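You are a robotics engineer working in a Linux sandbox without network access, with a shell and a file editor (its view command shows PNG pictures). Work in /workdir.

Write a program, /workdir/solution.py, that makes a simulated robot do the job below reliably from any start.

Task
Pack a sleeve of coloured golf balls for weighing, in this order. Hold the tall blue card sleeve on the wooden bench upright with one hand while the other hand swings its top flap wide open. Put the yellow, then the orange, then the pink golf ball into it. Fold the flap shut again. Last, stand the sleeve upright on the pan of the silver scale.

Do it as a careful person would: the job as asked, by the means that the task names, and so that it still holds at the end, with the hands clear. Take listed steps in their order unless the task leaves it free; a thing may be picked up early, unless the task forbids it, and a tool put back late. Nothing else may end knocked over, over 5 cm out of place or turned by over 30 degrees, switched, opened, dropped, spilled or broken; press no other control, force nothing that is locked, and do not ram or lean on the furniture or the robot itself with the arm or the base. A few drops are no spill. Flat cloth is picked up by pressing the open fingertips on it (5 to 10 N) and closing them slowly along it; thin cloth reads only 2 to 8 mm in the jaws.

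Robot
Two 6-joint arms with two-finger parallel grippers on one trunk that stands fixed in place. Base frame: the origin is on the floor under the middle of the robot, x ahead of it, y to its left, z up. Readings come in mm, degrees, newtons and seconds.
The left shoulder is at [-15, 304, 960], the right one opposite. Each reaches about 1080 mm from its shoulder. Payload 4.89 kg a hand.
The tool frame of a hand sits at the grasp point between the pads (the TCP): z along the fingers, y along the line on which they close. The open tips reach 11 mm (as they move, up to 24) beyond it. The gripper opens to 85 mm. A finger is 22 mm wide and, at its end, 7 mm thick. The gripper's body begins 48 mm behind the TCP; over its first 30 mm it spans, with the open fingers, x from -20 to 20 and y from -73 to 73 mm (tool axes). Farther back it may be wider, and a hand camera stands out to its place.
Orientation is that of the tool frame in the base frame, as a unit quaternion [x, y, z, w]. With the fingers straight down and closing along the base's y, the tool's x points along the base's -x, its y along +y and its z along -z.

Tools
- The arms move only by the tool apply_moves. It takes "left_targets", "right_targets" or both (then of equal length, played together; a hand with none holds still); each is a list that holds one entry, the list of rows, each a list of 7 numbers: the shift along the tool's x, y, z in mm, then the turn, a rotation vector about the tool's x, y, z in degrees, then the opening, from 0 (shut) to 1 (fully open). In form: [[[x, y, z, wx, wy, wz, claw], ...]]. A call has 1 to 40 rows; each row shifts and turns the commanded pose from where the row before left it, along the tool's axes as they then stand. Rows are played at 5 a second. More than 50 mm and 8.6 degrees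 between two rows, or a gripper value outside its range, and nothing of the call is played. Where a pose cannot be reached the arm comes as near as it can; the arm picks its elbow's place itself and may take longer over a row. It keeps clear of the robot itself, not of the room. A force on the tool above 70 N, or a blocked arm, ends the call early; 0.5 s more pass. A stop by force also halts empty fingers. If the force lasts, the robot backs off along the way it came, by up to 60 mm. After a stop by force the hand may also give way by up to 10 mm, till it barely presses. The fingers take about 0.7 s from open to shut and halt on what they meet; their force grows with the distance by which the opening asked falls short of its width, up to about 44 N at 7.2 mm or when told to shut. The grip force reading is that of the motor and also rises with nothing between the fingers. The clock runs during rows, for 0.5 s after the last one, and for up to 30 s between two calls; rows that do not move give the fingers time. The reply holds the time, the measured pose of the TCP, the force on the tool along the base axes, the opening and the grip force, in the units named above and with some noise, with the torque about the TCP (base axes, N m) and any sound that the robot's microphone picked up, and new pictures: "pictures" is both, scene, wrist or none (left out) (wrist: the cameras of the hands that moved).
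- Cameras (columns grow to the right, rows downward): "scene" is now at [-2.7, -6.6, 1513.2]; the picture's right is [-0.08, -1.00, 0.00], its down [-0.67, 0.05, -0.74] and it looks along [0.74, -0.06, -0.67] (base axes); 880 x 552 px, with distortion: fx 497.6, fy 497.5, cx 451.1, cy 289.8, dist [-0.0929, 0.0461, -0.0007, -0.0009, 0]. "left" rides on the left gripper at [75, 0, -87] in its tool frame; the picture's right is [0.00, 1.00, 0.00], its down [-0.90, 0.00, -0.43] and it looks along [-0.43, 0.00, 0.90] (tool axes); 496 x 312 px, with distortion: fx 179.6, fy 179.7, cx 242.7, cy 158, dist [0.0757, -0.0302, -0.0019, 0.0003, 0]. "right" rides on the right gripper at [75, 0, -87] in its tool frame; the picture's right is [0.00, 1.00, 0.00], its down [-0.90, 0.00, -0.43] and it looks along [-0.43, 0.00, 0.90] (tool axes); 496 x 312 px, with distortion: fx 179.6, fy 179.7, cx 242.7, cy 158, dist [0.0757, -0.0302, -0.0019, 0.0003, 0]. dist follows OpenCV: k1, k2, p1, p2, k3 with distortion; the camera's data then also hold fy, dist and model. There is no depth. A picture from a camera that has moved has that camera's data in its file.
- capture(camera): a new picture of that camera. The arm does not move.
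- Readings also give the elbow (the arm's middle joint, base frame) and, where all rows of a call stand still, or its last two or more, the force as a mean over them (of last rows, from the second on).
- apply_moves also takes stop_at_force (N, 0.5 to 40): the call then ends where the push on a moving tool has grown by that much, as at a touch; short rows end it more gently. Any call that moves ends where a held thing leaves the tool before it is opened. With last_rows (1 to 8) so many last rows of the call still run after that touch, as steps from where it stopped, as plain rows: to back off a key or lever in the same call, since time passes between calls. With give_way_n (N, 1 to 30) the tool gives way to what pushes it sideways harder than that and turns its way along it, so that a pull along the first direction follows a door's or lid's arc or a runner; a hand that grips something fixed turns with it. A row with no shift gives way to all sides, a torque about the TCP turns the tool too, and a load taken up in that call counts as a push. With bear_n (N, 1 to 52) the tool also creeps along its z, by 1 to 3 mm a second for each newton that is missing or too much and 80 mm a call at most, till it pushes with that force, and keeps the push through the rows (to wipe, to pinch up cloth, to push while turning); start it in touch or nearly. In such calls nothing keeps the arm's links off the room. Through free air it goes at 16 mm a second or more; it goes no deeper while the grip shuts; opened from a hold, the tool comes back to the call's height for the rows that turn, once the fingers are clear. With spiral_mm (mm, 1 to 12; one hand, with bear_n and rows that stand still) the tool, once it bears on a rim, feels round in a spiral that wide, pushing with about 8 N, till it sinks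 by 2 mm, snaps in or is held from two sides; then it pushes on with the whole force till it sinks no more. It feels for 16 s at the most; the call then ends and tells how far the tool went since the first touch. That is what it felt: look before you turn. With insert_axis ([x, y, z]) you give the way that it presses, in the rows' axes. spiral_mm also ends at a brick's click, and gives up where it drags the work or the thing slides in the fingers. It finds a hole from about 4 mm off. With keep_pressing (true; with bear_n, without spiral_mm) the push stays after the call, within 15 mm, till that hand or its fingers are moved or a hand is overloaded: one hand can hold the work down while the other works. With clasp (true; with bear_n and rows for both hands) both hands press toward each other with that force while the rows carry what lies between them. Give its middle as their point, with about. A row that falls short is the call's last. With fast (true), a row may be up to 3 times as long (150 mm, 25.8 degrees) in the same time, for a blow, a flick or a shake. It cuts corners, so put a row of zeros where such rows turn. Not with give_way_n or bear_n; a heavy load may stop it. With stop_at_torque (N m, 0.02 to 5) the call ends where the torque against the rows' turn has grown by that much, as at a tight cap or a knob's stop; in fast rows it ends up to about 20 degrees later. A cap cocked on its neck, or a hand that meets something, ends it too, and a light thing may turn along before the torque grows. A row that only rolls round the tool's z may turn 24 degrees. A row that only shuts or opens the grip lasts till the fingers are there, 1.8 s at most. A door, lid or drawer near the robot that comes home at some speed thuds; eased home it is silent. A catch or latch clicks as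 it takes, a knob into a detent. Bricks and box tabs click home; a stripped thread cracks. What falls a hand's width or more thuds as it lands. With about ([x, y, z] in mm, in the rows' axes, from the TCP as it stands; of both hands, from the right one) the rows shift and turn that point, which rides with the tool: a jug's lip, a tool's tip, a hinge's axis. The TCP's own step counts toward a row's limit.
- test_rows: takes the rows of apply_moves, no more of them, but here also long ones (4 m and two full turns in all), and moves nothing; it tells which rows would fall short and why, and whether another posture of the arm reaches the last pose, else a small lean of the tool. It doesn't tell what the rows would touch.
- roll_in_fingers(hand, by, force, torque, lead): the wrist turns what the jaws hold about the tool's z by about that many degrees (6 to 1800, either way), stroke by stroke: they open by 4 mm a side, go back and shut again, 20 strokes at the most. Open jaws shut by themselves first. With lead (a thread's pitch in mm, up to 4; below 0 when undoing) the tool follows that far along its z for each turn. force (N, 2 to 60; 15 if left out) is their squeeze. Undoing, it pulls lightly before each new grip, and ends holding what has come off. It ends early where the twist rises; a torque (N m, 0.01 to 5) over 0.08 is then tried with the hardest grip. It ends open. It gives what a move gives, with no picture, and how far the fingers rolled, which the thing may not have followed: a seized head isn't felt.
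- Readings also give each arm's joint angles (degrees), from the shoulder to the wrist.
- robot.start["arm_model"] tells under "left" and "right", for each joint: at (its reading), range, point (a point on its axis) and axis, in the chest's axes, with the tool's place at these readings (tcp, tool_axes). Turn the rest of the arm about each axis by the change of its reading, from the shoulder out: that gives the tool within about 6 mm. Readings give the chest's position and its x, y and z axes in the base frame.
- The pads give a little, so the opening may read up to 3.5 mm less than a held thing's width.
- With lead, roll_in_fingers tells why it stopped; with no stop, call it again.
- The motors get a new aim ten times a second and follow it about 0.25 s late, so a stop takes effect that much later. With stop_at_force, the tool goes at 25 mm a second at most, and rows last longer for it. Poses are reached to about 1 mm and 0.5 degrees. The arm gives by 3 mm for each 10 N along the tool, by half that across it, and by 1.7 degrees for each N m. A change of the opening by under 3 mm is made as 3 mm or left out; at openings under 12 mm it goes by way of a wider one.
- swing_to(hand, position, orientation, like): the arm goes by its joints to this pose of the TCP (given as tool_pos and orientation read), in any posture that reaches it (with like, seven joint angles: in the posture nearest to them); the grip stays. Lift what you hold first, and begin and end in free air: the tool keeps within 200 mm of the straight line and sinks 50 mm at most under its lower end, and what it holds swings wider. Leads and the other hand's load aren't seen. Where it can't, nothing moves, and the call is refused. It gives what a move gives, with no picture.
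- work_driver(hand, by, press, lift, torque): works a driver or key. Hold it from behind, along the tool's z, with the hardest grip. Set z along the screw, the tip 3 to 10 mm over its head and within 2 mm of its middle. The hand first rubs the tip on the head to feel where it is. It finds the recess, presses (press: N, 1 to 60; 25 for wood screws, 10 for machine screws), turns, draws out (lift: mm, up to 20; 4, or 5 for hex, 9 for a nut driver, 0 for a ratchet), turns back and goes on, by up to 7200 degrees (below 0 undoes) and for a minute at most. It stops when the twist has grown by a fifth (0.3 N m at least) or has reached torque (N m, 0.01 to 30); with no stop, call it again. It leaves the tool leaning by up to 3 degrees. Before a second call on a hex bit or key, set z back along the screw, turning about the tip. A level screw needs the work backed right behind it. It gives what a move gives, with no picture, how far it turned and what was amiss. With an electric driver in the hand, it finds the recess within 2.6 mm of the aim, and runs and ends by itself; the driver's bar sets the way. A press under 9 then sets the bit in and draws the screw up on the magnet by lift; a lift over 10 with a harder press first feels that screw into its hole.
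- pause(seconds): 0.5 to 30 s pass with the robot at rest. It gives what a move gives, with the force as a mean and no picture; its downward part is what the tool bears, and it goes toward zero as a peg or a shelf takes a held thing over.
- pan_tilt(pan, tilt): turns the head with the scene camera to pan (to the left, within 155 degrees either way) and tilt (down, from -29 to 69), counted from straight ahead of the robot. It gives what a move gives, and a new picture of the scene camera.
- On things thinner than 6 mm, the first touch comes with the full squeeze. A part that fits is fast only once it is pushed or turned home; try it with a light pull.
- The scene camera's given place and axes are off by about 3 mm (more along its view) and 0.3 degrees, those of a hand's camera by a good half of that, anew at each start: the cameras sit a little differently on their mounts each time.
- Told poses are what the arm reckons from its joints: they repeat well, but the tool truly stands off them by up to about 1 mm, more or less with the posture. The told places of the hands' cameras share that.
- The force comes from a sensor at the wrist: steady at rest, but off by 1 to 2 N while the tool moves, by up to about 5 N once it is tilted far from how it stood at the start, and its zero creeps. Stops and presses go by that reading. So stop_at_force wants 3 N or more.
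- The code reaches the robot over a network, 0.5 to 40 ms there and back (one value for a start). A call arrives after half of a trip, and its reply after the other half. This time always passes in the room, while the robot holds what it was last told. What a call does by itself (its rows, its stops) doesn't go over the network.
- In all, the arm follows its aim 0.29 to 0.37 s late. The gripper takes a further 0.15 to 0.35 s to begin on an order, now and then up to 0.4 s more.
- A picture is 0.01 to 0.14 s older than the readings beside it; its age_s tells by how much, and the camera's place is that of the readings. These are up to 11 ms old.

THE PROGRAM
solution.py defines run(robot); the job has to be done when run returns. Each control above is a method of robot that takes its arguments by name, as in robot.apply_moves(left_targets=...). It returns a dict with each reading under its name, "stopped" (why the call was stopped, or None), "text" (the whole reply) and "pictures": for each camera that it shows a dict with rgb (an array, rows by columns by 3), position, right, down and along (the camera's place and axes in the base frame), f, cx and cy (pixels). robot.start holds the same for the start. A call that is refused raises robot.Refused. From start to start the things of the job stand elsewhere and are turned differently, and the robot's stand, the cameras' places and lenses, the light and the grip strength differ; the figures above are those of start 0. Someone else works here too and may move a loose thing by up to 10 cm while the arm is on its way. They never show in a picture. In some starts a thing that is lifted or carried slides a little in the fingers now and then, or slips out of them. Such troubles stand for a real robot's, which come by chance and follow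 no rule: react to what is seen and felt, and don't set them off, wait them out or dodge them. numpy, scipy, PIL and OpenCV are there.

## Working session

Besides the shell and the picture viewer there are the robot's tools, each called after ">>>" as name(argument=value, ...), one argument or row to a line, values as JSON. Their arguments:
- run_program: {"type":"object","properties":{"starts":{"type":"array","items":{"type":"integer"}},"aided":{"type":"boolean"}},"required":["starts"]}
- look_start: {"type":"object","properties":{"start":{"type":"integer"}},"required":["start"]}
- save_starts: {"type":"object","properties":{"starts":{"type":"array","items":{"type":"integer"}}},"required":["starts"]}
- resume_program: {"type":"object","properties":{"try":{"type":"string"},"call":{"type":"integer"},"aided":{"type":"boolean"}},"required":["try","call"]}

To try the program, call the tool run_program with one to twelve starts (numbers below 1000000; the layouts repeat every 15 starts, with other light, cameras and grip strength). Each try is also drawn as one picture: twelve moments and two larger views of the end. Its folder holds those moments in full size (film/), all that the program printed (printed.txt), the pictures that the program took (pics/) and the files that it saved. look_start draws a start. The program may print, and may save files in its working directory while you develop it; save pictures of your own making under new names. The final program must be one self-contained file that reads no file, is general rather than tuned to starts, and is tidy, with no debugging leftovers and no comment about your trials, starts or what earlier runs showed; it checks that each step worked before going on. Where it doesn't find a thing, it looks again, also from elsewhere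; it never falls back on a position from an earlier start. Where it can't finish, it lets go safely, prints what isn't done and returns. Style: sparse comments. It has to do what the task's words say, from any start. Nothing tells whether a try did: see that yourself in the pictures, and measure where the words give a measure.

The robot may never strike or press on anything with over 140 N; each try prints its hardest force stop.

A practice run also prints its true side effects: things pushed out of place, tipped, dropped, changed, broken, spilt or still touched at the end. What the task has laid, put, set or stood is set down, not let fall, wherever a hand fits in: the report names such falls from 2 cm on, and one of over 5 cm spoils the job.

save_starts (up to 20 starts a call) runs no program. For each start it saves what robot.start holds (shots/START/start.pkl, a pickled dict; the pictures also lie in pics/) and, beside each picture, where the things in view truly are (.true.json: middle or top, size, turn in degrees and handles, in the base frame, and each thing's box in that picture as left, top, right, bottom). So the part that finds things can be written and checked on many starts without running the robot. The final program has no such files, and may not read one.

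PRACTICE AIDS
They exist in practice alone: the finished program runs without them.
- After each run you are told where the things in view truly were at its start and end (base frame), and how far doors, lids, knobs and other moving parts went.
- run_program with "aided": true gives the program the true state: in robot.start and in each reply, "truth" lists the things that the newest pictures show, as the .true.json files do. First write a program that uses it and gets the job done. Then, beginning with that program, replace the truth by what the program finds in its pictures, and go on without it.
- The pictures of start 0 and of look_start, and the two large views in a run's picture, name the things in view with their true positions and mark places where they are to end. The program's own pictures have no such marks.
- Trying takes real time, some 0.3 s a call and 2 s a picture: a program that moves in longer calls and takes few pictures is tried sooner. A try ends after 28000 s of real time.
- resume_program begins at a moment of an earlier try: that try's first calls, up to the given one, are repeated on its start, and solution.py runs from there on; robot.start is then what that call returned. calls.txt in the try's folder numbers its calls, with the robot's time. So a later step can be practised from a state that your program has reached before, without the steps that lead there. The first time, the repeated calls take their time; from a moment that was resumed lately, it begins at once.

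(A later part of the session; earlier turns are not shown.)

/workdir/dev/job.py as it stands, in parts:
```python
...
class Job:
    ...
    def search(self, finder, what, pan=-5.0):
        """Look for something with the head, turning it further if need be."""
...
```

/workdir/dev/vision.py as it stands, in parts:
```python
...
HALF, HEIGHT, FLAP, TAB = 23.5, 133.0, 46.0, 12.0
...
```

```bash
cd /workdir; cat > dev/lg.sh <<'E'
#!/bin/sh
python3 - "$@" <<'P'
import re,sys
last=None
for l in open(f'/workdir/runs/{sys.argv[1]}/log.txt'):
    l=l.rstrip()
    l=re.sub(r'array\(|np.float64','',l); l=re.sub(r'(\d\.\d\d)\d+',r'\1',l); l=re.sub(r'<(take_sleeve|put_ball)','',l); l=l.replace(', ',',')
    l=re.sub(r'\.0\b','',l); l=re.sub(r' j7 \S+','',l); l=l.replace("capture {'camera': ","cap ").replace('None ','')
    l=l.replace("the force on the tool changed by as much as was asked; the commanded pose now lies on the row's line,as far along as the tool got","TOUCH")
    m=re.search(r' S\[.*?\] y\S+ t\S+( FLAP \S+)?',l)
    if m:
        k=re.sub(r'(FLAP -?\d+)\.\d',r'\1',m.group(0))
        if k==last: l=l.replace(m.group(0),'')
        last=k
    if re.match(r"\d+ \S+ cap '\w+'}\s*$",l) and len(sys.argv)<3: continue
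    print(re.sub(r' +',' ',l))
P
E
dev/lg.sh 011_start1
```

```text
1 3.3 park_left<survey left [400.4,470.3,1229.9] F[0,-0.3,0.6] w85.3/0.1 S[634,-296,966] y-49 t0 FLAP 44.8 PAN [708,-70,918] B[619,128,935] B[619,230,935] B[619,333,935] B[670,282,935]
2 4.3 search<survey pan_tilt {'pan': -5,'tilt': 42} 
 find_scale [] -> Scale(top=[688.,-70.,918.]),yaw=0)
3 6.1 search<survey pan_tilt {'pan': -5,'tilt': 42} 
 find_bench_edge [] -> 514
4 7.2 search<grasp_sleeve pan_tilt {'pan': -5,'tilt': 42} 
 fit_sleeve [] -> Sleeve(foot=[ 630.7,-298.3, 900. ]),yaw=(-48.75),flap=45,fit=(0.87))
 fit_sleeve [] -> Sleeve(foot=[ 630.7,-298.2, 900. ]),yaw=(-48.80),flap=45,fit=(0.85))
 find_sleeve [] -> Sleeve(foot=[ 630.7,-298.3, 900. ]),yaw=(-48.75),flap=45,fit=(0.87))
5 10.8 grasp_sleeve right [570.5,-351.8,1114.9] F[-1.2,0.6,-1.5] w85.3/0 
 fit_sleeve [] -> Sleeve(foot=[ 634. ,-296.9, 900. ]),yaw=(-47.25),flap=45,fit=(0.92))
 find_sleeve [] -> Sleeve(foot=[ 634. ,-296.9, 900. ]),yaw=(-47.25),flap=45,fit=(0.92))
7 13.6 grasp_sleeve right [563.5,-361.4,1027.9] F[-2.6,1.5,-0.3] w85.3/0.1 
9 15.9 grasp_sleeve right [625.5,-305.1,973.2] F[-2.5,2,-0.3] w85.3/0.1 
11 17.4 jaws<grasp_sleeve right [625.4,-305.1,973.3] F[-2.4,1.9,-0.2] w54.4/0 
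12 18.6 jaws<grasp_sleeve right [625.4,-305.1,973.4] F[-2.4,2.2,0.2] w45.2/15.8 S[636,-297,967] y-49 t0 FLAP 44.6
13 19.6 carry_sleeve right [625.7,-305,980.5] F[-1.8,2.4,-0.4] w45.2/15.6 S[636,-297,974] y-49 t0 FLAP 44.6
15 21.3 carry_sleeve right [573.6,-304.6,981.1] F[-1.5,1.7,-0.8] w45.2/16.2 S[584,-296,974] y-49 t0 FLAP 44.6
16 24.5 carry_sleeve right [573,-223.9,981.2] F[-2.4,0.5,0.3] w45.2/15.9 S[572,-211,975] y7 t0 FLAP 44.5 B[721,128,935]
18 26.3 touch<carry_sleeve right [573.8,-224.1,973.2] F[-2.5,1.6,1.2] w45.2/16.3 ["stopped in row 6 (right hand): TOUCH"] S[573,-211,967] y7 t0 FLAP 44.5
19 27.5 jaws<release_sleeve right [573.8,-224.1,973.1] F[-2.5,1.3,0.2] w54.7/0.1 S[573,-211,966] y7 t0 FLAP 44.5
20 28.8 jaws<release_sleeve right [573.8,-224.2,973.2] F[-2,1.7,0.7] w85.3/0.1 
21 31.6 release_sleeve right [592.4,-353.2,1123.2] F[-2.8,1.1,0.4] w85.3/0 
22 32.6 search<grasp_sleeve pan_tilt {'pan': -5,'tilt': 42} 
 fit_sleeve [] -> Sleeve(foot=[ 571. ,-212.9, 900. ]),yaw=(6.53),flap=45,fit=(0.85))
 fit_sleeve [] -> Sleeve(foot=[603.5,175.1,900. ]),yaw=(130.10),flap=45,fit=(0.51))
 fit_sleeve [] -> Sleeve(foot=[595.8,271.9,900. ]),yaw=(150.39),flap=45,fit=(0.49))
 find_sleeve [] -> Sleeve(foot=[ 571. ,-212.9, 900. ]),yaw=(6.53),flap=45,fit=(0.85))
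23 37.8 grasp_sleeve right [492.2,-221.9,1114.9] F[-0.3,0,-0.7] w85.3/0.1 
 fit_sleeve [] -> Sleeve(foot=[ 572.8,-212.3, 900. ]),yaw=(6.92),flap=45,fit=(0.94))
 find_sleeve [] -> Sleeve(foot=[ 572.8,-212.3, 900. ]),yaw=(6.92),flap=45,fit=(0.94))
25 40.2 grasp_sleeve right [476.5,-223.4,1028.3] F[-1.1,1.1,-1.5] w85.3/0.2 
27 42.5 grasp_sleeve right [561.5,-213.5,973] F[-0.9,0.9,-1.9] w85.3/0.1 
29 44 jaws<grasp_sleeve right [561.5,-213.5,973] F[-1.1,0.7,-2.3] w54.4/0 
30 45.2 jaws<grasp_sleeve right [562.5,-213.7,973.1] F[-1.1,1,-1.3] w45.6/15.5 S[574,-212,967] y7 t0 FLAP 44.5
31 46.2 carry_sleeve right [562.5,-213.6,980.9] F[-2,0.9,-1.6] w45.6/15.5 S[574,-212,974] y7 t0 FLAP 44.5
33 50.9 carry_sleeve right [572.6,-223.4,981] F[-2.3,1,0.2] w45.6/15.6 S[571,-213,974] y97 t0 FLAP 44.4
35 52.7 touch<carry_sleeve right [573.8,-223.9,973.5] F[-1.8,1.1,1] w45.6/16.1 ["stopped in row 6 (right hand): TOUCH"] S[573,-213,967] y97 t1 FLAP 44.4
36 56.5 view_sleeve<open_flap left [554.1,-84.2,1093] F[-1.3,0.3,-2.2] w85.3/0.1 S[573,-213,967] y97 t0 FLAP 44.3 B[670,179,935]
38 58 view_sleeve<open_flap left [568.9,-188.6,1118.2] F[-1.2,0.3,-2.5] w85.3/0.1 S[573,-214,967] y97 t0 FLAP 44.3
 fit_sleeve [] -> Sleeve(foot=[ 571.6,-215.6, 900. ]),yaw=(97.11),flap=45,fit=(0.87))
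40 61.1 open_flap left [529.3,-205.9,1110.3] F[-1,0.1,-2.1] w0/25 S[573,-213,967] y97 t0 FLAP 44.3
41 66.5 open_flap left [608.3,-197.4,1069.2] F[-1.6,-0.5,-2.3] w0/24.7 S[573,-213,967] y97 t0 FLAP 150
42 68.3 open_flap left [568.5,-168.2,1120.4] F[-0.9,-0.6,-2.7] w0/24.4 
43 69.8 view_sleeve<open_flap left [553.6,-87.5,1092.7] F[-0.6,-0.8,-2.2] w85.3/0.1 
45 71.2 view_sleeve<open_flap left [568.5,-190.7,1117.9] F[-1.3,-0.1,-2.8] w85.3/0.1 
 flap_angle [] -> 150
 ball_on_bench ['yellow'] -> [625.5 128.9 931. ]
48 74.2 pick_ball left [625.4,129.2,1061.1] F[-0.7,-0.5,0.6] w68/0 B[721,333,935]
 ball_on_bench ['yellow'] -> [617.6 129. 929.9]
50 75.5 pick_ball left [618.2,128.7,989.8] F[-0.7,-0.6,0.4] w68/0.1 
 ball_on_bench ['yellow'] -> [618.1 128.6 933.4]
52 76.6 pick_ball left [617.6,128.7,968.9] F[-0.6,-0.3,0.3] w68/0.1 
53 78.4 touch<pick_ball left [618.9,128.3,942.4] F[-0.3,-0.3,0.2] w68/0 
55 80.5 jaws<pick_ball left [618.8,128.3,942.4] F[-0.8,-0.3,0.3] w42.5/30.1 
56 81.9 put_ball left [618.1,128.5,992.4] F[-0.2,-0.3,-0.6] w42.5/30.7 B[618,128,986]
57 84.7 put_ball left [560.6,-141,1087.4] F[-0.4,-0.6,-2.2] w42.5/30 B[561,-146,1083]
59 87.2 put_ball left [571.2,-211.5,1063.2] F[-1.4,-0.5,-1.5] w42.5/30.5 B[572,-216,1058]
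61 88.5 jaws left [571.2,-211.4,1063.3] F[-1.1,-0.5,-1.1] w51.7/0.1 B[573,-213,923]
62 89.5 put_ball left [571.2,-210.6,1085.3] F[-0.8,-0.9,-2.6] w51.7/0 
63 91.1 put_ball left [570.9,-205.5,1103.3] F[-1,-0.5,-1.9] w85.3/0.2 
65 92.6 put_ball left [559.4,-126.6,1112.7] F[-0.7,-1.3,-1.8] w85.3/0 
 ball_on_bench ['orange'] -> [627.2 233.7 931. ]
67 95.6 pick_ball left [626.9,233.5,1060.6] F[-0.6,-0.7,-0.4] w68.3/0 
 ball_on_bench ['orange'] -> [617.3 232.6 928.9]
69 96.9 pick_ball left [617.6,233.3,988.8] F[-0.6,-0.6,0.5] w68.3/0 
 ball_on_bench ['orange'] -> [618. 231.5 932.9]
71 98 pick_ball left [618.1,230.8,967.9] F[-1,-0.2,0.9] w68.3/0 
72 99.8 touch<pick_ball left [618.1,232.1,942.6] F[-0.5,-0.6,0.4] w68.3/0.1 
74 101.9 jaws<pick_ball left [618.3,232.1,942.7] F[-0.2,-0.5,3.1] w42.5/29.8 
75 103.3 put_ball left [617.8,232.2,992.3] F[-0.5,-0.5,-1.1] w42.5/29.5 B[618,230,985]
76 106.8 put_ball left [561,-142.2,1087.2] F[-1.4,-0.2,-2.5] w42.5/30.1 
78 109.3 put_ball left [571.4,-209.6,1062.1] F[-1.1,-0.4,-1.9] w42.5/29.8 
80 110.5 jaws left [571.4,-209.6,1062.2] F[-0.9,-0.6,-1.5] w51.7/0 B[573,-213,965]
81 111.5 put_ball left [571.5,-209.7,1086.5] F[-1,0.1,-2.2] w51.7/0.1 
82 112.6 put_ball left [570.1,-205.4,1103.1] F[-0.6,-0.5,-1.7] w85.3/0.1 
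84 114 put_ball left [558.8,-126.3,1113.3] F[-1.1,-1.3,-2.3] w85.3/0.1 
 ball_on_bench ['pink'] -> [627.5 337.6 931. ]
86 117.5 pick_ball left [627.9,337.9,1060.7] F[-0.6,-0.6,0] w68.3/0.1 
 ball_on_bench ['pink'] -> [618.1 334.4 931.7]
88 118.8 pick_ball left [617.9,334.3,991.9] F[-0.6,-0.5,0] w68.3/0 
 ball_on_bench ['pink'] -> [618. 334.1 933.6]
90 119.8 pick_ball left [618.1,334.5,968.4] F[-0.8,-0.2,0.5] w68.3/0.1 
91 121.6 touch<pick_ball left [617.9,333.3,942.5] F[-0.2,-0.2,0.6] w68.3/0 
93 123.7 jaws<pick_ball left [618.1,333.3,942.7] F[0.2,-0.2,0.8] w42.5/30.4 
94 125.1 put_ball left [618,333.2,992.6] F[-0.8,-0.6,-0.9] w42.5/30 B[618,333,985]
95 129.4 put_ball left [561,-141.4,1088.4] F[-1.3,-0.2,-2.7] w42.2/29.4 B[561,-140,1087]
97 132.1 put_ball left [572.6,-216.5,1059.1] F[-1.1,-0.5,-1.7] w42.2/29.5 
99 133.3 jaws left [572.3,-216.6,1059.5] F[-2.7,-1.2,-0.1] w51.3/0.1 S[573,-213,966] y97 t0 FLAP 150 B[572,-214,1008]
100 134.3 put_ball left [572.8,-216.3,1081.4] F[-1,-0.2,-1.8] w51.3/0 S[573,-213,967] y97 t0 FLAP 150
101 136 put_ball left [570.5,-205.6,1103.6] F[-1.1,-1.1,-2.3] w85.3/0.1 
103 137.4 put_ball left [559.3,-126.5,1112.7] F[-1,-1,-1.7] w85.3/0 
104 138.8 shut_flap left [647.3,-146.3,1116.5] F[-1.6,0.2,-2.8] w0/25 
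105 140.7 shut_flap left [653.4,-177.9,1033.7] F[-1.3,0,-2.7] w0/25 
106 145.3 shut_flap left [564.4,-199.1,1068.1] F[-1.2,-0.1,-2.8] w0/24.9 S[573,-214,967] y98 t0 FLAP 18.2
107 148 touch<shut_flap left [563.7,-198.8,1057] F[-1,-0.3,-1.8] w0/21.1 ['heard: click',"stopped in row 11 (left hand): TOUCH"] S[573,-214,967] y98 t0 FLAP -0
108 149.6 shut_flap left [563.3,-157.4,1106.4] F[-1.5,-0.2,-3.2] w0/24.8 
109 150.8 view_sleeve<shut_flap left [553,-86.1,1093.9] F[-1,-0.7,-2.1] w85.3/0.1 S[573,-213,967] y98 t0 FLAP -0
111 152.3 view_sleeve<shut_flap left [568,-191.3,1116.7] F[-1.3,0.4,-2.6] w85.3/0.1 S[573,-214,967] y98 t0 FLAP -0
 flap_angle [] -> 0
113 153.5 park_left<weigh left [568,-191.4,1130.9] F[-1,-0.2,-2.8] w85.3/0 
114 157.3 park_left<weigh left [399.5,469.3,1230.7] F[-0.7,-0.5,0.1] w85.3/0.1 
115 158.3 search<weigh pan_tilt {'pan': -5,'tilt': 42} 
 find_scale [] -> Scale(top=[688.,-70.,918.]),yaw=0)
116 160.5 carry_sleeve<weigh right [573.5,-223.9,1002.8] F[-2.5,0.8,-0.8] w46.2/18.4 S[572,-213,996] y98 t0 FLAP -0 B[572,-214,952]
118 163.9 carry_sleeve<weigh right [700.8,-80.2,1003.3] F[-2.4,1.4,-1.6] w46.2/18.6 S[707,-71,996] y60 t0 FLAP -0
120 166.3 touch<carry_sleeve<weigh right [701.1,-79.4,991.4] F[-2.1,1.9,-0.1] w46.2/18.5 ["stopped in row 9 (right hand): TOUCH"] S[707,-71,985] y60 t0 FLAP -0
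121 167.6 jaws<release_sleeve<weigh right [701.1,-79.4,991.4] F[-2.1,1.9,-0.6] w54.4/0 S[707,-71,984] y60 t0 FLAP -0
122 168.8 jaws<release_sleeve<weigh right [701.1,-79.4,991.4] F[-2.4,1.7,-0.4] w85.3/0 
123 171.6 release_sleeve<weigh right [635.7,-191.7,1141.3] F[-1.9,1.7,-0.5] w85.3/0 
```

>>> run_program(
  starts=[0,2,3,4,5,6],
  aided=true,
)

```text
start 0: the program ran to its end; ended at 149 s after 107 calls; force stops 0; side effects: none; picture: runs/012_start0/film.png
truly, at the start (base frame, mm): ball sleeve middle [642.0, -273.0, 966.0], turned -82.0 degrees; sleeve end flap middle [638.0, -273.0, 1052.0], turned to 44.8 degrees (shut 0.0, open 150.0); golf ball middle [669.0, 78.0, 935.0], turned -100.0 degrees; golf ball middle [669.0, 180.0, 935.0], turned -110.0 degrees; golf ball middle [669.0, 283.0, 935.0], turned -79.0 degrees; kitchen scale pan top [758.0, -120.0, 918.0], turned -90.0 degrees; golf ball middle [720.0, 129.0, 935.0], turned -107.0 degrees
truly, at the end (base frame, mm): ball sleeve middle [753.0, -119.0, 984.0], turned -120.0 degrees; sleeve end flap middle [757.0, -121.0, 1051.0], turned to -0.0 degrees (shut 0.0, open 150.0); kitchen scale pan top [758.0, -120.0, 918.0], turned -90.0 degrees; kitchen scale tare button middle [654.0, -175.0, 919.0], slid to -0.0 (shut 0.0, open 2.0); kitchen scale middle [740.0, -120.0, 909.0], turned -90.0 degrees; ink pad middle [845.0, -275.0, 908.0], turned -90.0 degrees; rubber stamp middle [820.0, -380.0, 939.0], turned -99.0 degrees; label printer power button middle [940.0, -49.0, 983.0], slid to -0.0 (shut 0.0, open 2.0); marker pen middle [980.0, -250.0, 909.0], turned 102.0 degrees; golf ball middle [771.0, 78.0, 935.0], turned -112.0 degrees; sphere case hook middle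 [653.0, 494.0, 930.0], turned to 0.0 degrees (shut 0.0, open 60.0); sphere case lid middle [698.0, 460.0, 957.0], turned to -0.0 degrees (shut 0.0, open 110.0); tester lever middle [775.0, 631.0, 1183.0], turned to -0.0 degrees (shut 0.0, open 55.0); golf ball middle [720.0, 129.0, 935.0], turned -107.0 degrees; reference sphere case middle [700.0, 460.0, 915.0], turned 90.0 degrees; label printer middle [1030.0, -20.0, 965.0], turned -94.0 degrees
truly, parts that move: sleeve end flap turns from 0 (shut) to 150 (open) degrees: 44.8 at the start, -0 to 150 on the way, -0 at the end; sphere case hook turns from 0 (shut) to 60 (open) degrees: 0 at the start, 0 to 0 on the way, 0 at the end; sphere case lid turns from 0 (shut) to 110 (open) degrees: -0 at the start, -0 to -0 on the way, -0 at the end; tester lever turns from 0 (shut) to 55 (open) degrees: -0 at the start, -0 to -0 on the way, -0 at the end; kitchen scale tare button slides from 0 (shut) to 2 (open) mm: -0 at the start, -0 to -0 on the way, -0 at the end; right test bench drawer slides from 0 (shut) to 415 (open) mm: 0 at the start, 0 to 0 on the way, 0 at the end; label printer power button slides from 0 (shut) to 2 (open) mm: -0 at the start, -0 to -0 on the way, -0 at the end; left test bench drawer slides from 0 (shut) to 415 (open) mm: 0 at the start, 0 to 0 on the way, 0 at the end

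start 2: the program ran to its end; ended at 149 s after 107 calls; force stops 0; side effects: none; picture: runs/012_start2/film.png
truly, at the start (base frame, mm): ball sleeve middle [589.0, -266.0, 966.0], turned 87.0 degrees; sleeve end flap middle [593.0, -266.0, 1052.0], turned to 44.8 degrees (shut 0.0, open 150.0); golf ball middle [619.0, 78.0, 935.0], turned -100.0 degrees; golf ball middle [619.0, 180.0, 935.0], turned -110.0 degrees; golf ball middle [619.0, 283.0, 935.0], turned -79.0 degrees; kitchen scale pan top [708.0, -120.0, 918.0], turned -90.0 degrees; golf ball middle [670.0, 129.0, 935.0], turned -107.0 degrees; kitchen scale tare button middle [604.0, -175.0, 919.0], slid to -0.0 (shut 0.0, open 2.0); golf ball middle [670.0, 232.0, 935.0], turned -82.0 degrees; blue sample tray middle [670.0, 180.0, 910.0], turned 90.0 degrees; golf ball middle [721.0, 78.0, 935.0], turned -112.0 degrees
truly, at the end (base frame, mm): ball sleeve middle [715.0, -123.0, 984.0], turned 60.0 degrees; sleeve end flap middle [711.0, -121.0, 1051.0], turned to -0.0 degrees (shut 0.0, open 150.0); kitchen scale pan top [708.0, -120.0, 918.0], turned -90.0 degrees; kitchen scale tare button middle [604.0, -175.0, 919.0], slid to -0.0 (shut 0.0, open 2.0); kitchen scale middle [690.0, -120.0, 909.0], turned -90.0 degrees; ink pad middle [795.0, -275.0, 908.0], turned -90.0 degrees; rubber stamp middle [770.0, -380.0, 939.0], turned -99.0 degrees; sphere case hook middle [603.0, 494.0, 930.0], turned to 0.0 degrees (shut 0.0, open 60.0); tester lever middle [725.0, 630.0, 1183.0], turned to -0.0 degrees (shut 0.0, open 55.0); marker pen middle [930.0, -250.0, 909.0], turned 102.0 degrees; sphere case lid middle [648.0, 460.0, 957.0], turned to -0.0 degrees (shut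 0.0, open 110.0); golf ball middle [722.0, 77.0, 935.0], turned -112.0 degrees; reference sphere case middle [650.0, 460.0, 915.0], turned 90.0 degrees; golf ball middle [670.0, 129.0, 935.0], turned -108.0 degrees; label printer middle [980.0, -20.0, 965.0], turned -94.0 degrees
truly, parts that move: sleeve end flap turns from 0 (shut) to 150 (open) degrees: 44.8 at the start, -0 to 148.8 on the way, -0 at the end; kitchen scale tare button slides from 0 (shut) to 2 (open) mm: -0 at the start, -0 to -0 on the way, -0 at the end; sphere case hook turns from 0 (shut) to 60 (open) degrees: 0 at the start, 0 to 0 on the way, 0 at the end; tester lever turns from 0 (shut) to 55 (open) degrees: -0 at the start, -0 to -0 on the way, -0 at the end; sphere case lid turns from 0 (shut) to 110 (open) degrees: -0 at the start, -0 to -0 on the way, -0 at the end; right test bench drawer slides from 0 (shut) to 415 (open) mm: 0 at the start, 0 to 0 on the way, 0 at the end; label printer power button slides from 0 (shut) to 2 (open) mm: -0 at the start, -0 to -0 on the way, -0 at the end; left test bench drawer slides from 0 (shut) to 415 (open) mm: 0 at the start, 0 to 0 on the way, 0 at the end

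start 3: the program ran to its end; ended at 147 s after 107 calls; force stops 0; side effects: none; picture: runs/012_start3/film.png
truly, at the start (base frame, mm): ball sleeve middle [638.0, -480.0, 966.0], turned 10.0 degrees; sleeve end flap middle [639.0, -484.0, 1052.0], turned to 44.8 degrees (shut 0.0, open 150.0); golf ball middle [669.0, 28.0, 935.0], turned -100.0 degrees; golf ball middle [669.0, 130.0, 935.0], turned -110.0 degrees; golf ball middle [669.0, 233.0, 935.0], turned -79.0 degrees; kitchen scale pan top [758.0, -170.0, 918.0], turned -90.0 degrees
truly, at the end (base frame, mm): ball sleeve middle [758.0, -175.0, 984.0], turned 60.0 degrees; sleeve end flap middle [755.0, -174.0, 1051.0], turned to -0.0 degrees (shut 0.0, open 150.0); kitchen scale pan top [758.0, -170.0, 918.0], turned -90.0 degrees; kitchen scale tare button middle [654.0, -225.0, 919.0], slid to -0.0 (shut 0.0, open 2.0); kitchen scale middle [740.0, -170.0, 909.0], turned -90.0 degrees; ink pad middle [845.0, -325.0, 908.0], turned -90.0 degrees; rubber stamp middle [820.0, -430.0, 939.0], turned -99.0 degrees; marker pen middle [980.0, -300.0, 909.0], turned 102.0 degrees; golf ball middle [771.0, 28.0, 935.0], turned -112.0 degrees; tester lever middle [775.0, 581.0, 1183.0], turned to -0.0 degrees (shut 0.0, open 55.0); sphere case hook middle [653.0, 444.0, 930.0], turned to 0.0 degrees (shut 0.0, open 60.0); sphere case lid middle [698.0, 410.0, 957.0], turned to -0.0 degrees (shut 0.0, open 110.0); golf ball middle [720.0, 79.0, 935.0], turned -107.0 degrees; reference sphere case middle [700.0, 410.0, 915.0], turned 90.0 degrees; label printer middle [1030.0, -70.0, 965.0], turned -94.0 degrees
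truly, parts that move: sleeve end flap turns from 0 (shut) to 150 (open) degrees: 44.8 at the start, -0 to 150 on the way, -0 at the end; sphere case hook turns from 0 (shut) to 60 (open) degrees: 0 at the start, 0 to 0 on the way, 0 at the end; tester lever turns from 0 (shut) to 55 (open) degrees: -0 at the start, -0 to -0 on the way, -0 at the end; sphere case lid turns from 0 (shut) to 110 (open) degrees: -0 at the start, -0 to -0 on the way, -0 at the end; kitchen scale tare button slides from 0 (shut) to 2 (open) mm: -0 at the start, -0 to -0 on the way, -0 at the end; right test bench drawer slides from 0 (shut) to 415 (open) mm: 0 at the start, 0 to 0 on the way, 0 at the end; label printer power button slides from 0 (shut) to 2 (open) mm: -0 at the start, -0 to -0 on the way, -0 at the end; left test bench drawer slides from 0 (shut) to 415 (open) mm: 0 at the start, 0 to 0 on the way, 0 at the end

start 4: the program ran to its end; ended at 148 s after 107 calls; force stops 0; side effects: none; picture: runs/012_start4/film.png
truly, at the start (base frame, mm): ball sleeve middle [592.0, -391.0, 966.0], turned 36.0 degrees; sleeve end flap middle [594.0, -394.0, 1052.0], turned to 44.8 degrees (shut 0.0, open 150.0); golf ball middle [619.0, 78.0, 935.0], turned -100.0 degrees; golf ball middle [619.0, 180.0, 935.0], turned -110.0 degrees; golf ball middle [619.0, 283.0, 935.0], turned -79.0 degrees; kitchen scale pan top [708.0, -120.0, 918.0], turned -90.0 degrees; golf ball middle [670.0, 129.0, 935.0], turned -107.0 degrees; kitchen scale tare button middle [604.0, -175.0, 919.0], slid to -0.0 (shut 0.0, open 2.0); golf ball middle [721.0, 78.0, 935.0], turned -112.0 degrees
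truly, at the end (base frame, mm): ball sleeve middle [711.0, -117.0, 984.0], turned 60.0 degrees; sleeve end flap middle [708.0, -115.0, 1051.0], turned to -0.0 degrees (shut 0.0, open 150.0); kitchen scale pan top [708.0, -120.0, 918.0], turned -90.0 degrees; kitchen scale tare button middle [604.0, -175.0, 919.0], slid to -0.0 (shut 0.0, open 2.0); kitchen scale middle [690.0, -120.0, 909.0], turned -90.0 degrees; ink pad middle [795.0, -275.0, 908.0], turned -90.0 degrees; rubber stamp middle [770.0, -380.0, 939.0], turned -99.0 degrees; sphere case hook middle [603.0, 494.0, 930.0], turned to 0.0 degrees (shut 0.0, open 60.0); tester lever middle [725.0, 630.0, 1183.0], turned to -0.0 degrees (shut 0.0, open 55.0); sphere case lid middle [648.0, 460.0, 957.0], turned to -0.0 degrees (shut 0.0, open 110.0); marker pen middle [930.0, -250.0, 909.0], turned 102.0 degrees; golf ball middle [721.0, 78.0, 935.0], turned -112.0 degrees; reference sphere case middle [650.0, 460.0, 915.0], turned 90.0 degrees; golf ball middle [670.0, 129.0, 935.0], turned -107.0 degrees; label printer middle [980.0, -20.0, 965.0], turned -94.0 degrees
truly, parts that move: sleeve end flap turns from 0 (shut) to 150 (open) degrees: 44.8 at the start, -0 to 150 on the way, -0 at the end; kitchen scale tare button slides from 0 (shut) to 2 (open) mm: -0 at the start, -0 to -0 on the way, -0 at the end; sphere case hook turns from 0 (shut) to 60 (open) degrees: 0 at the start, 0 to 0 on the way, 0 at the end; tester lever turns from 0 (shut) to 55 (open) degrees: -0 at the start, -0 to -0 on the way, -0 at the end; sphere case lid turns from 0 (shut) to 110 (open) degrees: -0 at the start, -0 to -0 on the way, -0 at the end; right test bench drawer slides from 0 (shut) to 415 (open) mm: 0 at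 the start, 0 to 0 on the way, 0 at the end; label printer power button slides from 0 (shut) to 2 (open) mm: -0 at the start, -0 to -0 on the way, -0 at the end; left test bench drawer slides from 0 (shut) to 415 (open) mm: 0 at the start, 0 to 0 on the way, 0 at the end

start 5: the program ran to its end; ended at 147 s after 108 calls; force stops 0; side effects: none; picture: runs/012_start5/film.png
truly, at the start (base frame, mm): ball sleeve middle [700.0, -388.0, 966.0], turned 25.0 degrees; sleeve end flap middle [702.0, -392.0, 1052.0], turned to 44.8 degrees (shut 0.0, open 150.0); golf ball middle [619.0, 127.0, 935.0], turned -100.0 degrees; golf ball middle [619.0, 230.0, 935.0], turned -110.0 degrees; golf ball middle [619.0, 333.0, 935.0], turned -79.0 degrees; kitchen scale pan top [708.0, -70.0, 918.0], turned -90.0 degrees; kitchen scale tare button middle [604.0, -125.0, 919.0], slid to -0.0 (shut 0.0, open 2.0); golf ball middle [670.0, 179.0, 935.0], turned -107.0 degrees; kitchen scale middle [690.0, -70.0, 909.0], turned -90.0 degrees
truly, at the end (base frame, mm): ball sleeve middle [705.0, -67.0, 984.0], turned 60.0 degrees; sleeve end flap middle [702.0, -65.0, 1051.0], turned to -0.0 degrees (shut 0.0, open 150.0); kitchen scale pan top [708.0, -70.0, 918.0], turned -90.0 degrees; kitchen scale tare button middle [604.0, -125.0, 919.0], slid to -0.0 (shut 0.0, open 2.0); kitchen scale middle [690.0, -70.0, 909.0], turned -90.0 degrees; ink pad middle [795.0, -225.0, 908.0], turned -90.0 degrees; rubber stamp middle [770.0, -330.0, 939.0], turned -99.0 degrees; label printer power button middle [890.0, 0.0, 983.0], slid to -0.0 (shut 0.0, open 2.0); sphere case hook middle [603.0, 544.0, 930.0], turned to 0.0 degrees (shut 0.0, open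 60.0); sphere case lid middle [648.0, 510.0, 957.0], turned to -0.0 degrees (shut 0.0, open 110.0); marker pen middle [930.0, -200.0, 909.0], turned 102.0 degrees; golf ball middle [721.0, 127.0, 935.0], turned -112.0 degrees; tester lever middle [725.0, 680.0, 1183.0], turned to -0.0 degrees (shut 0.0, open 55.0); reference sphere case middle [650.0, 510.0, 915.0], turned 90.0 degrees; golf ball middle [670.0, 179.0, 935.0], turned -107.0 degrees; label printer middle [980.0, 29.0, 965.0], turned -94.0 degrees
truly, parts that move: sleeve end flap turns from 0 (shut) to 150 (open) degrees: 44.8 at the start, -0 to 150 on the way, -0 at the end; kitchen scale tare button slides from 0 (shut) to 2 (open) mm: -0 at the start, -0 to -0 on the way, -0 at the end; sphere case hook turns from 0 (shut) to 60 (open) degrees: 0 at the start, 0 to 0 on the way, 0 at the end; sphere case lid turns from 0 (shut) to 110 (open) degrees: -0 at the start, -0 to -0 on the way, -0 at the end; tester lever turns from 0 (shut) to 55 (open) degrees: -0 at the start, -0 to -0 on the way, -0 at the end; right test bench drawer slides from 0 (shut) to 415 (open) mm: 0 at the start, 0 to 0 on the way, 0 at the end; desk lamp switch slides from 0 (shut) to 2 (open) mm: -0 at the start, -0 to -0 on the way, -0 at the end; label printer power button slides from 0 (shut) to 2 (open) mm: -0 at the start, -0 to -0 on the way, -0 at the end

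start 6: the program ran to its end; ended at 156 s after 108 calls; force stops 0; side effects: none; picture: runs/012_start6/film.png
truly, at the start (base frame, mm): ball sleeve middle [640.0, -376.0, 966.0], turned 100.0 degrees; sleeve end flap middle [644.0, -375.0, 1052.0], turned to 44.8 degrees (shut 0.0, open 150.0); golf ball middle [619.0, 28.0, 935.0], turned -100.0 degrees; golf ball middle [619.0, 130.0, 935.0], turned -110.0 degrees; golf ball middle [619.0, 233.0, 935.0], turned -79.0 degrees; kitchen scale pan top [708.0, -170.0, 918.0], turned -90.0 degrees; golf ball middle [670.0, 79.0, 935.0], turned -107.0 degrees; kitchen scale tare button middle [604.0, -225.0, 919.0], slid to -0.0 (shut 0.0, open 2.0); golf ball middle [670.0, 182.0, 935.0], turned -82.0 degrees; blue sample tray middle [670.0, 130.0, 910.0], turned 90.0 degrees; golf ball middle [721.0, 28.0, 935.0], turned -112.0 degrees
truly, at the end (base frame, mm): ball sleeve middle [701.0, -172.0, 984.0], turned 60.0 degrees; sleeve end flap middle [698.0, -171.0, 1051.0], turned to -0.0 degrees (shut 0.0, open 150.0); kitchen scale pan top [708.0, -170.0, 918.0], turned -90.0 degrees; kitchen scale tare button middle [604.0, -225.0, 919.0], slid to -0.0 (shut 0.0, open 2.0); kitchen scale middle [690.0, -170.0, 909.0], turned -90.0 degrees; ink pad middle [795.0, -325.0, 908.0], turned -90.0 degrees; rubber stamp middle [770.0, -430.0, 939.0], turned -99.0 degrees; tester lever middle [725.0, 580.0, 1183.0], turned to -0.0 degrees (shut 0.0, open 55.0); sphere case hook middle [603.0, 444.0, 930.0], turned to 0.0 degrees (shut 0.0, open 60.0); sphere case lid middle [648.0, 410.0, 957.0], turned to -0.0 degrees (shut 0.0, open 110.0); marker pen middle [930.0, -300.0, 909.0],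 turned 102.0 degrees; golf ball middle [721.0, 28.0, 935.0], turned -112.0 degrees; reference sphere case middle [650.0, 410.0, 915.0], turned 90.0 degrees; golf ball middle [670.0, 79.0, 935.0], turned -107.0 degrees; tester ram middle [770.0, 630.0, 1058.0], slid to -0.0 (shut 0.0, open 34.0); label printer middle [980.0, -70.0, 965.0], turned -94.0 degrees
truly, parts that move: sleeve end flap turns from 0 (shut) to 150 (open) degrees: 44.8 at the start, -0 to 150 on the way, -0 at the end; kitchen scale tare button slides from 0 (shut) to 2 (open) mm: -0 at the start, -0 to -0 on the way, -0 at the end; tester lever turns from 0 (shut) to 55 (open) degrees: -0 at the start, -0 to -0 on the way, -0 at the end; sphere case hook turns from 0 (shut) to 60 (open) degrees: 0 at the start, 0 to 0 on the way, 0 at the end; sphere case lid turns from 0 (shut) to 110 (open) degrees: -0 at the start, -0 to -0 on the way, -0 at the end; tester ram slides from 0 (shut) to 34 (open) mm: -0 at the start, -0 to -0 on the way, -0 at the end; right test bench drawer slides from 0 (shut) to 415 (open) mm: 0 at the start, 0 to 0 on the way, 0 at the end; label printer power button slides from 0 (shut) to 2 (open) mm: -0 at the start, -0 to -0 on the way, -0 at the end
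```

```bash
cd /workdir; cat > dev/an.py <<'E'
import sys,re,numpy as np,glob
np.set_printoptions(precision=0,suppress=True,linewidth=200)
def nums(s): return np.array([float(x) for x in re.findall(r'-?\d+\.?\d*',s)])
for run in sorted(sum([glob.glob('/workdir/runs/'+a+'*') for a in sys.argv[1:]],[])):
    out=[]; S=None; gripped=False
    for l in open(run+'/log.txt'):
        m=re.search(r' S(\[.*?\]) y(\S+) t(\S+)',l)
        if m and not gripped:
            s=nums(m.group(1))
            if S is not None and np.linalg.norm(s-S)>4: out.append(f"sleeve moved at {l.split()[0]} {l.split()[2]} {S}->{s} y{m.group(2)}")
            S=s
        if 'jaws<grasp' in l: gripped=True
        if m and float(m.group(3))>2: out.append(f"{l.split()[0]} tilt {m.group(3)}")
        if 'PAN' in l and l.split()[0]!='1': out.append(f"{l.split()[0]} "+re.search(r'PAN \[.*?\]',l).group(0))
        if 'stopped' in l and 'as much as was asked' not in l: out.append(l.strip()[:330])
        if 'heard' in l and 'shut_flap' not in l: out.append(l.split()[0]+' '+l.split()[2]+' '+re.search(r"heard[^']*",l).group(0))
        m=re.match(r'(\d+) \S+ (\S+) left (\[.*?\]) F.* w(4[0-3]\.\d)',l)
        if m:
            p=nums(m.group(3)); bs=[nums(b) for b in re.findall(r' B(\[.*?\])',l)]
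            bs=[b-p for b in bs if np.linalg.norm(b-p)<30]
            if bs: out.append(f"{m.group(1)}:{bs[0]}w{m.group(4)}")
    print(run.split('/')[-1],' | '.join(out))
E
python3 dev/an.py 011 012
```

```text
011_start1 56:[-0. -0. -6.]w42.5 | 57:[ 0. -5. -4.]w42.5 | 59:[ 1. -4. -5.]w42.5 | 75:[ 0. -2. -7.]w42.5 | 94:[ 0. -0. -8.]w42.5 | 95:[ 0.  1. -1.]w42.2
012_start0 38:[ 0. -1. -9.]w42.3 | 39:[ 1. -6. -7.]w42.3 | 41:[ 1. -6. -7.]w42.3 | 57:[-0. -1. -9.]w42.3 | 76:[ 0. -1. -9.]w42.3
012_start2 38:[ 0. -2. -7.]w42.2 | 39:[ 0. -5. -5.]w42.2 | 41:[ 0. -6. -5.]w42.2 | 56:[ 0. -2. -5.]w42.2 | 57:[-0. -3. -5.]w42.2 | 75:[-0. -2. -5.]w42.2 | 76:[ 0. -2. -6.]w42.2
012_start3 38:[ -0.  -4. -10.]w42.5 | 39:[ 1. -8. -7.]w42.5 | 41:[ 2. -8. -7.]w42.5 | 43 jaws<put_ball heard: thud | 57:[ 0. -4. -9.]w42.5 | 62 jaws<put_ball heard: thud | 76:[-0. -2. -9.]w42.5
012_start4 38:[  0.   1. -10.]w42.4 | 39:[ 1. -5. -9.]w42.4 | 41:[ 1. -5. -9.]w42.4 | 57:[  0.  -1. -11.]w42.4 | 76:[  0.   1. -11.]w42.4
012_start5 38:[ 1. -1. -6.]w42.4 | 39:[ 0. -1. -6.]w42.4 | 40:[ 1. -3. -4.]w42.4 | 42:[ 2. -4. -4.]w42.4 | 57:[ 1. -2. -5.]w42.4 | 58:[ 1. -2. -5.]w42.4 | 76:[ 0.  0. -6.]w42.4 | 77:[ 1.  0. -6.]w42.4
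012_start6 39:[-0.  1. -8.]w42.4 | 40:[ 0. -5. -7.]w42.4 | 42:[ 1. -5. -7.]w42.4 | 58:[-0. -0. -8.]w42.4 | 63 jaws<put_ball heard: thud | 77:[  0.   1. -10.]w42.4
```

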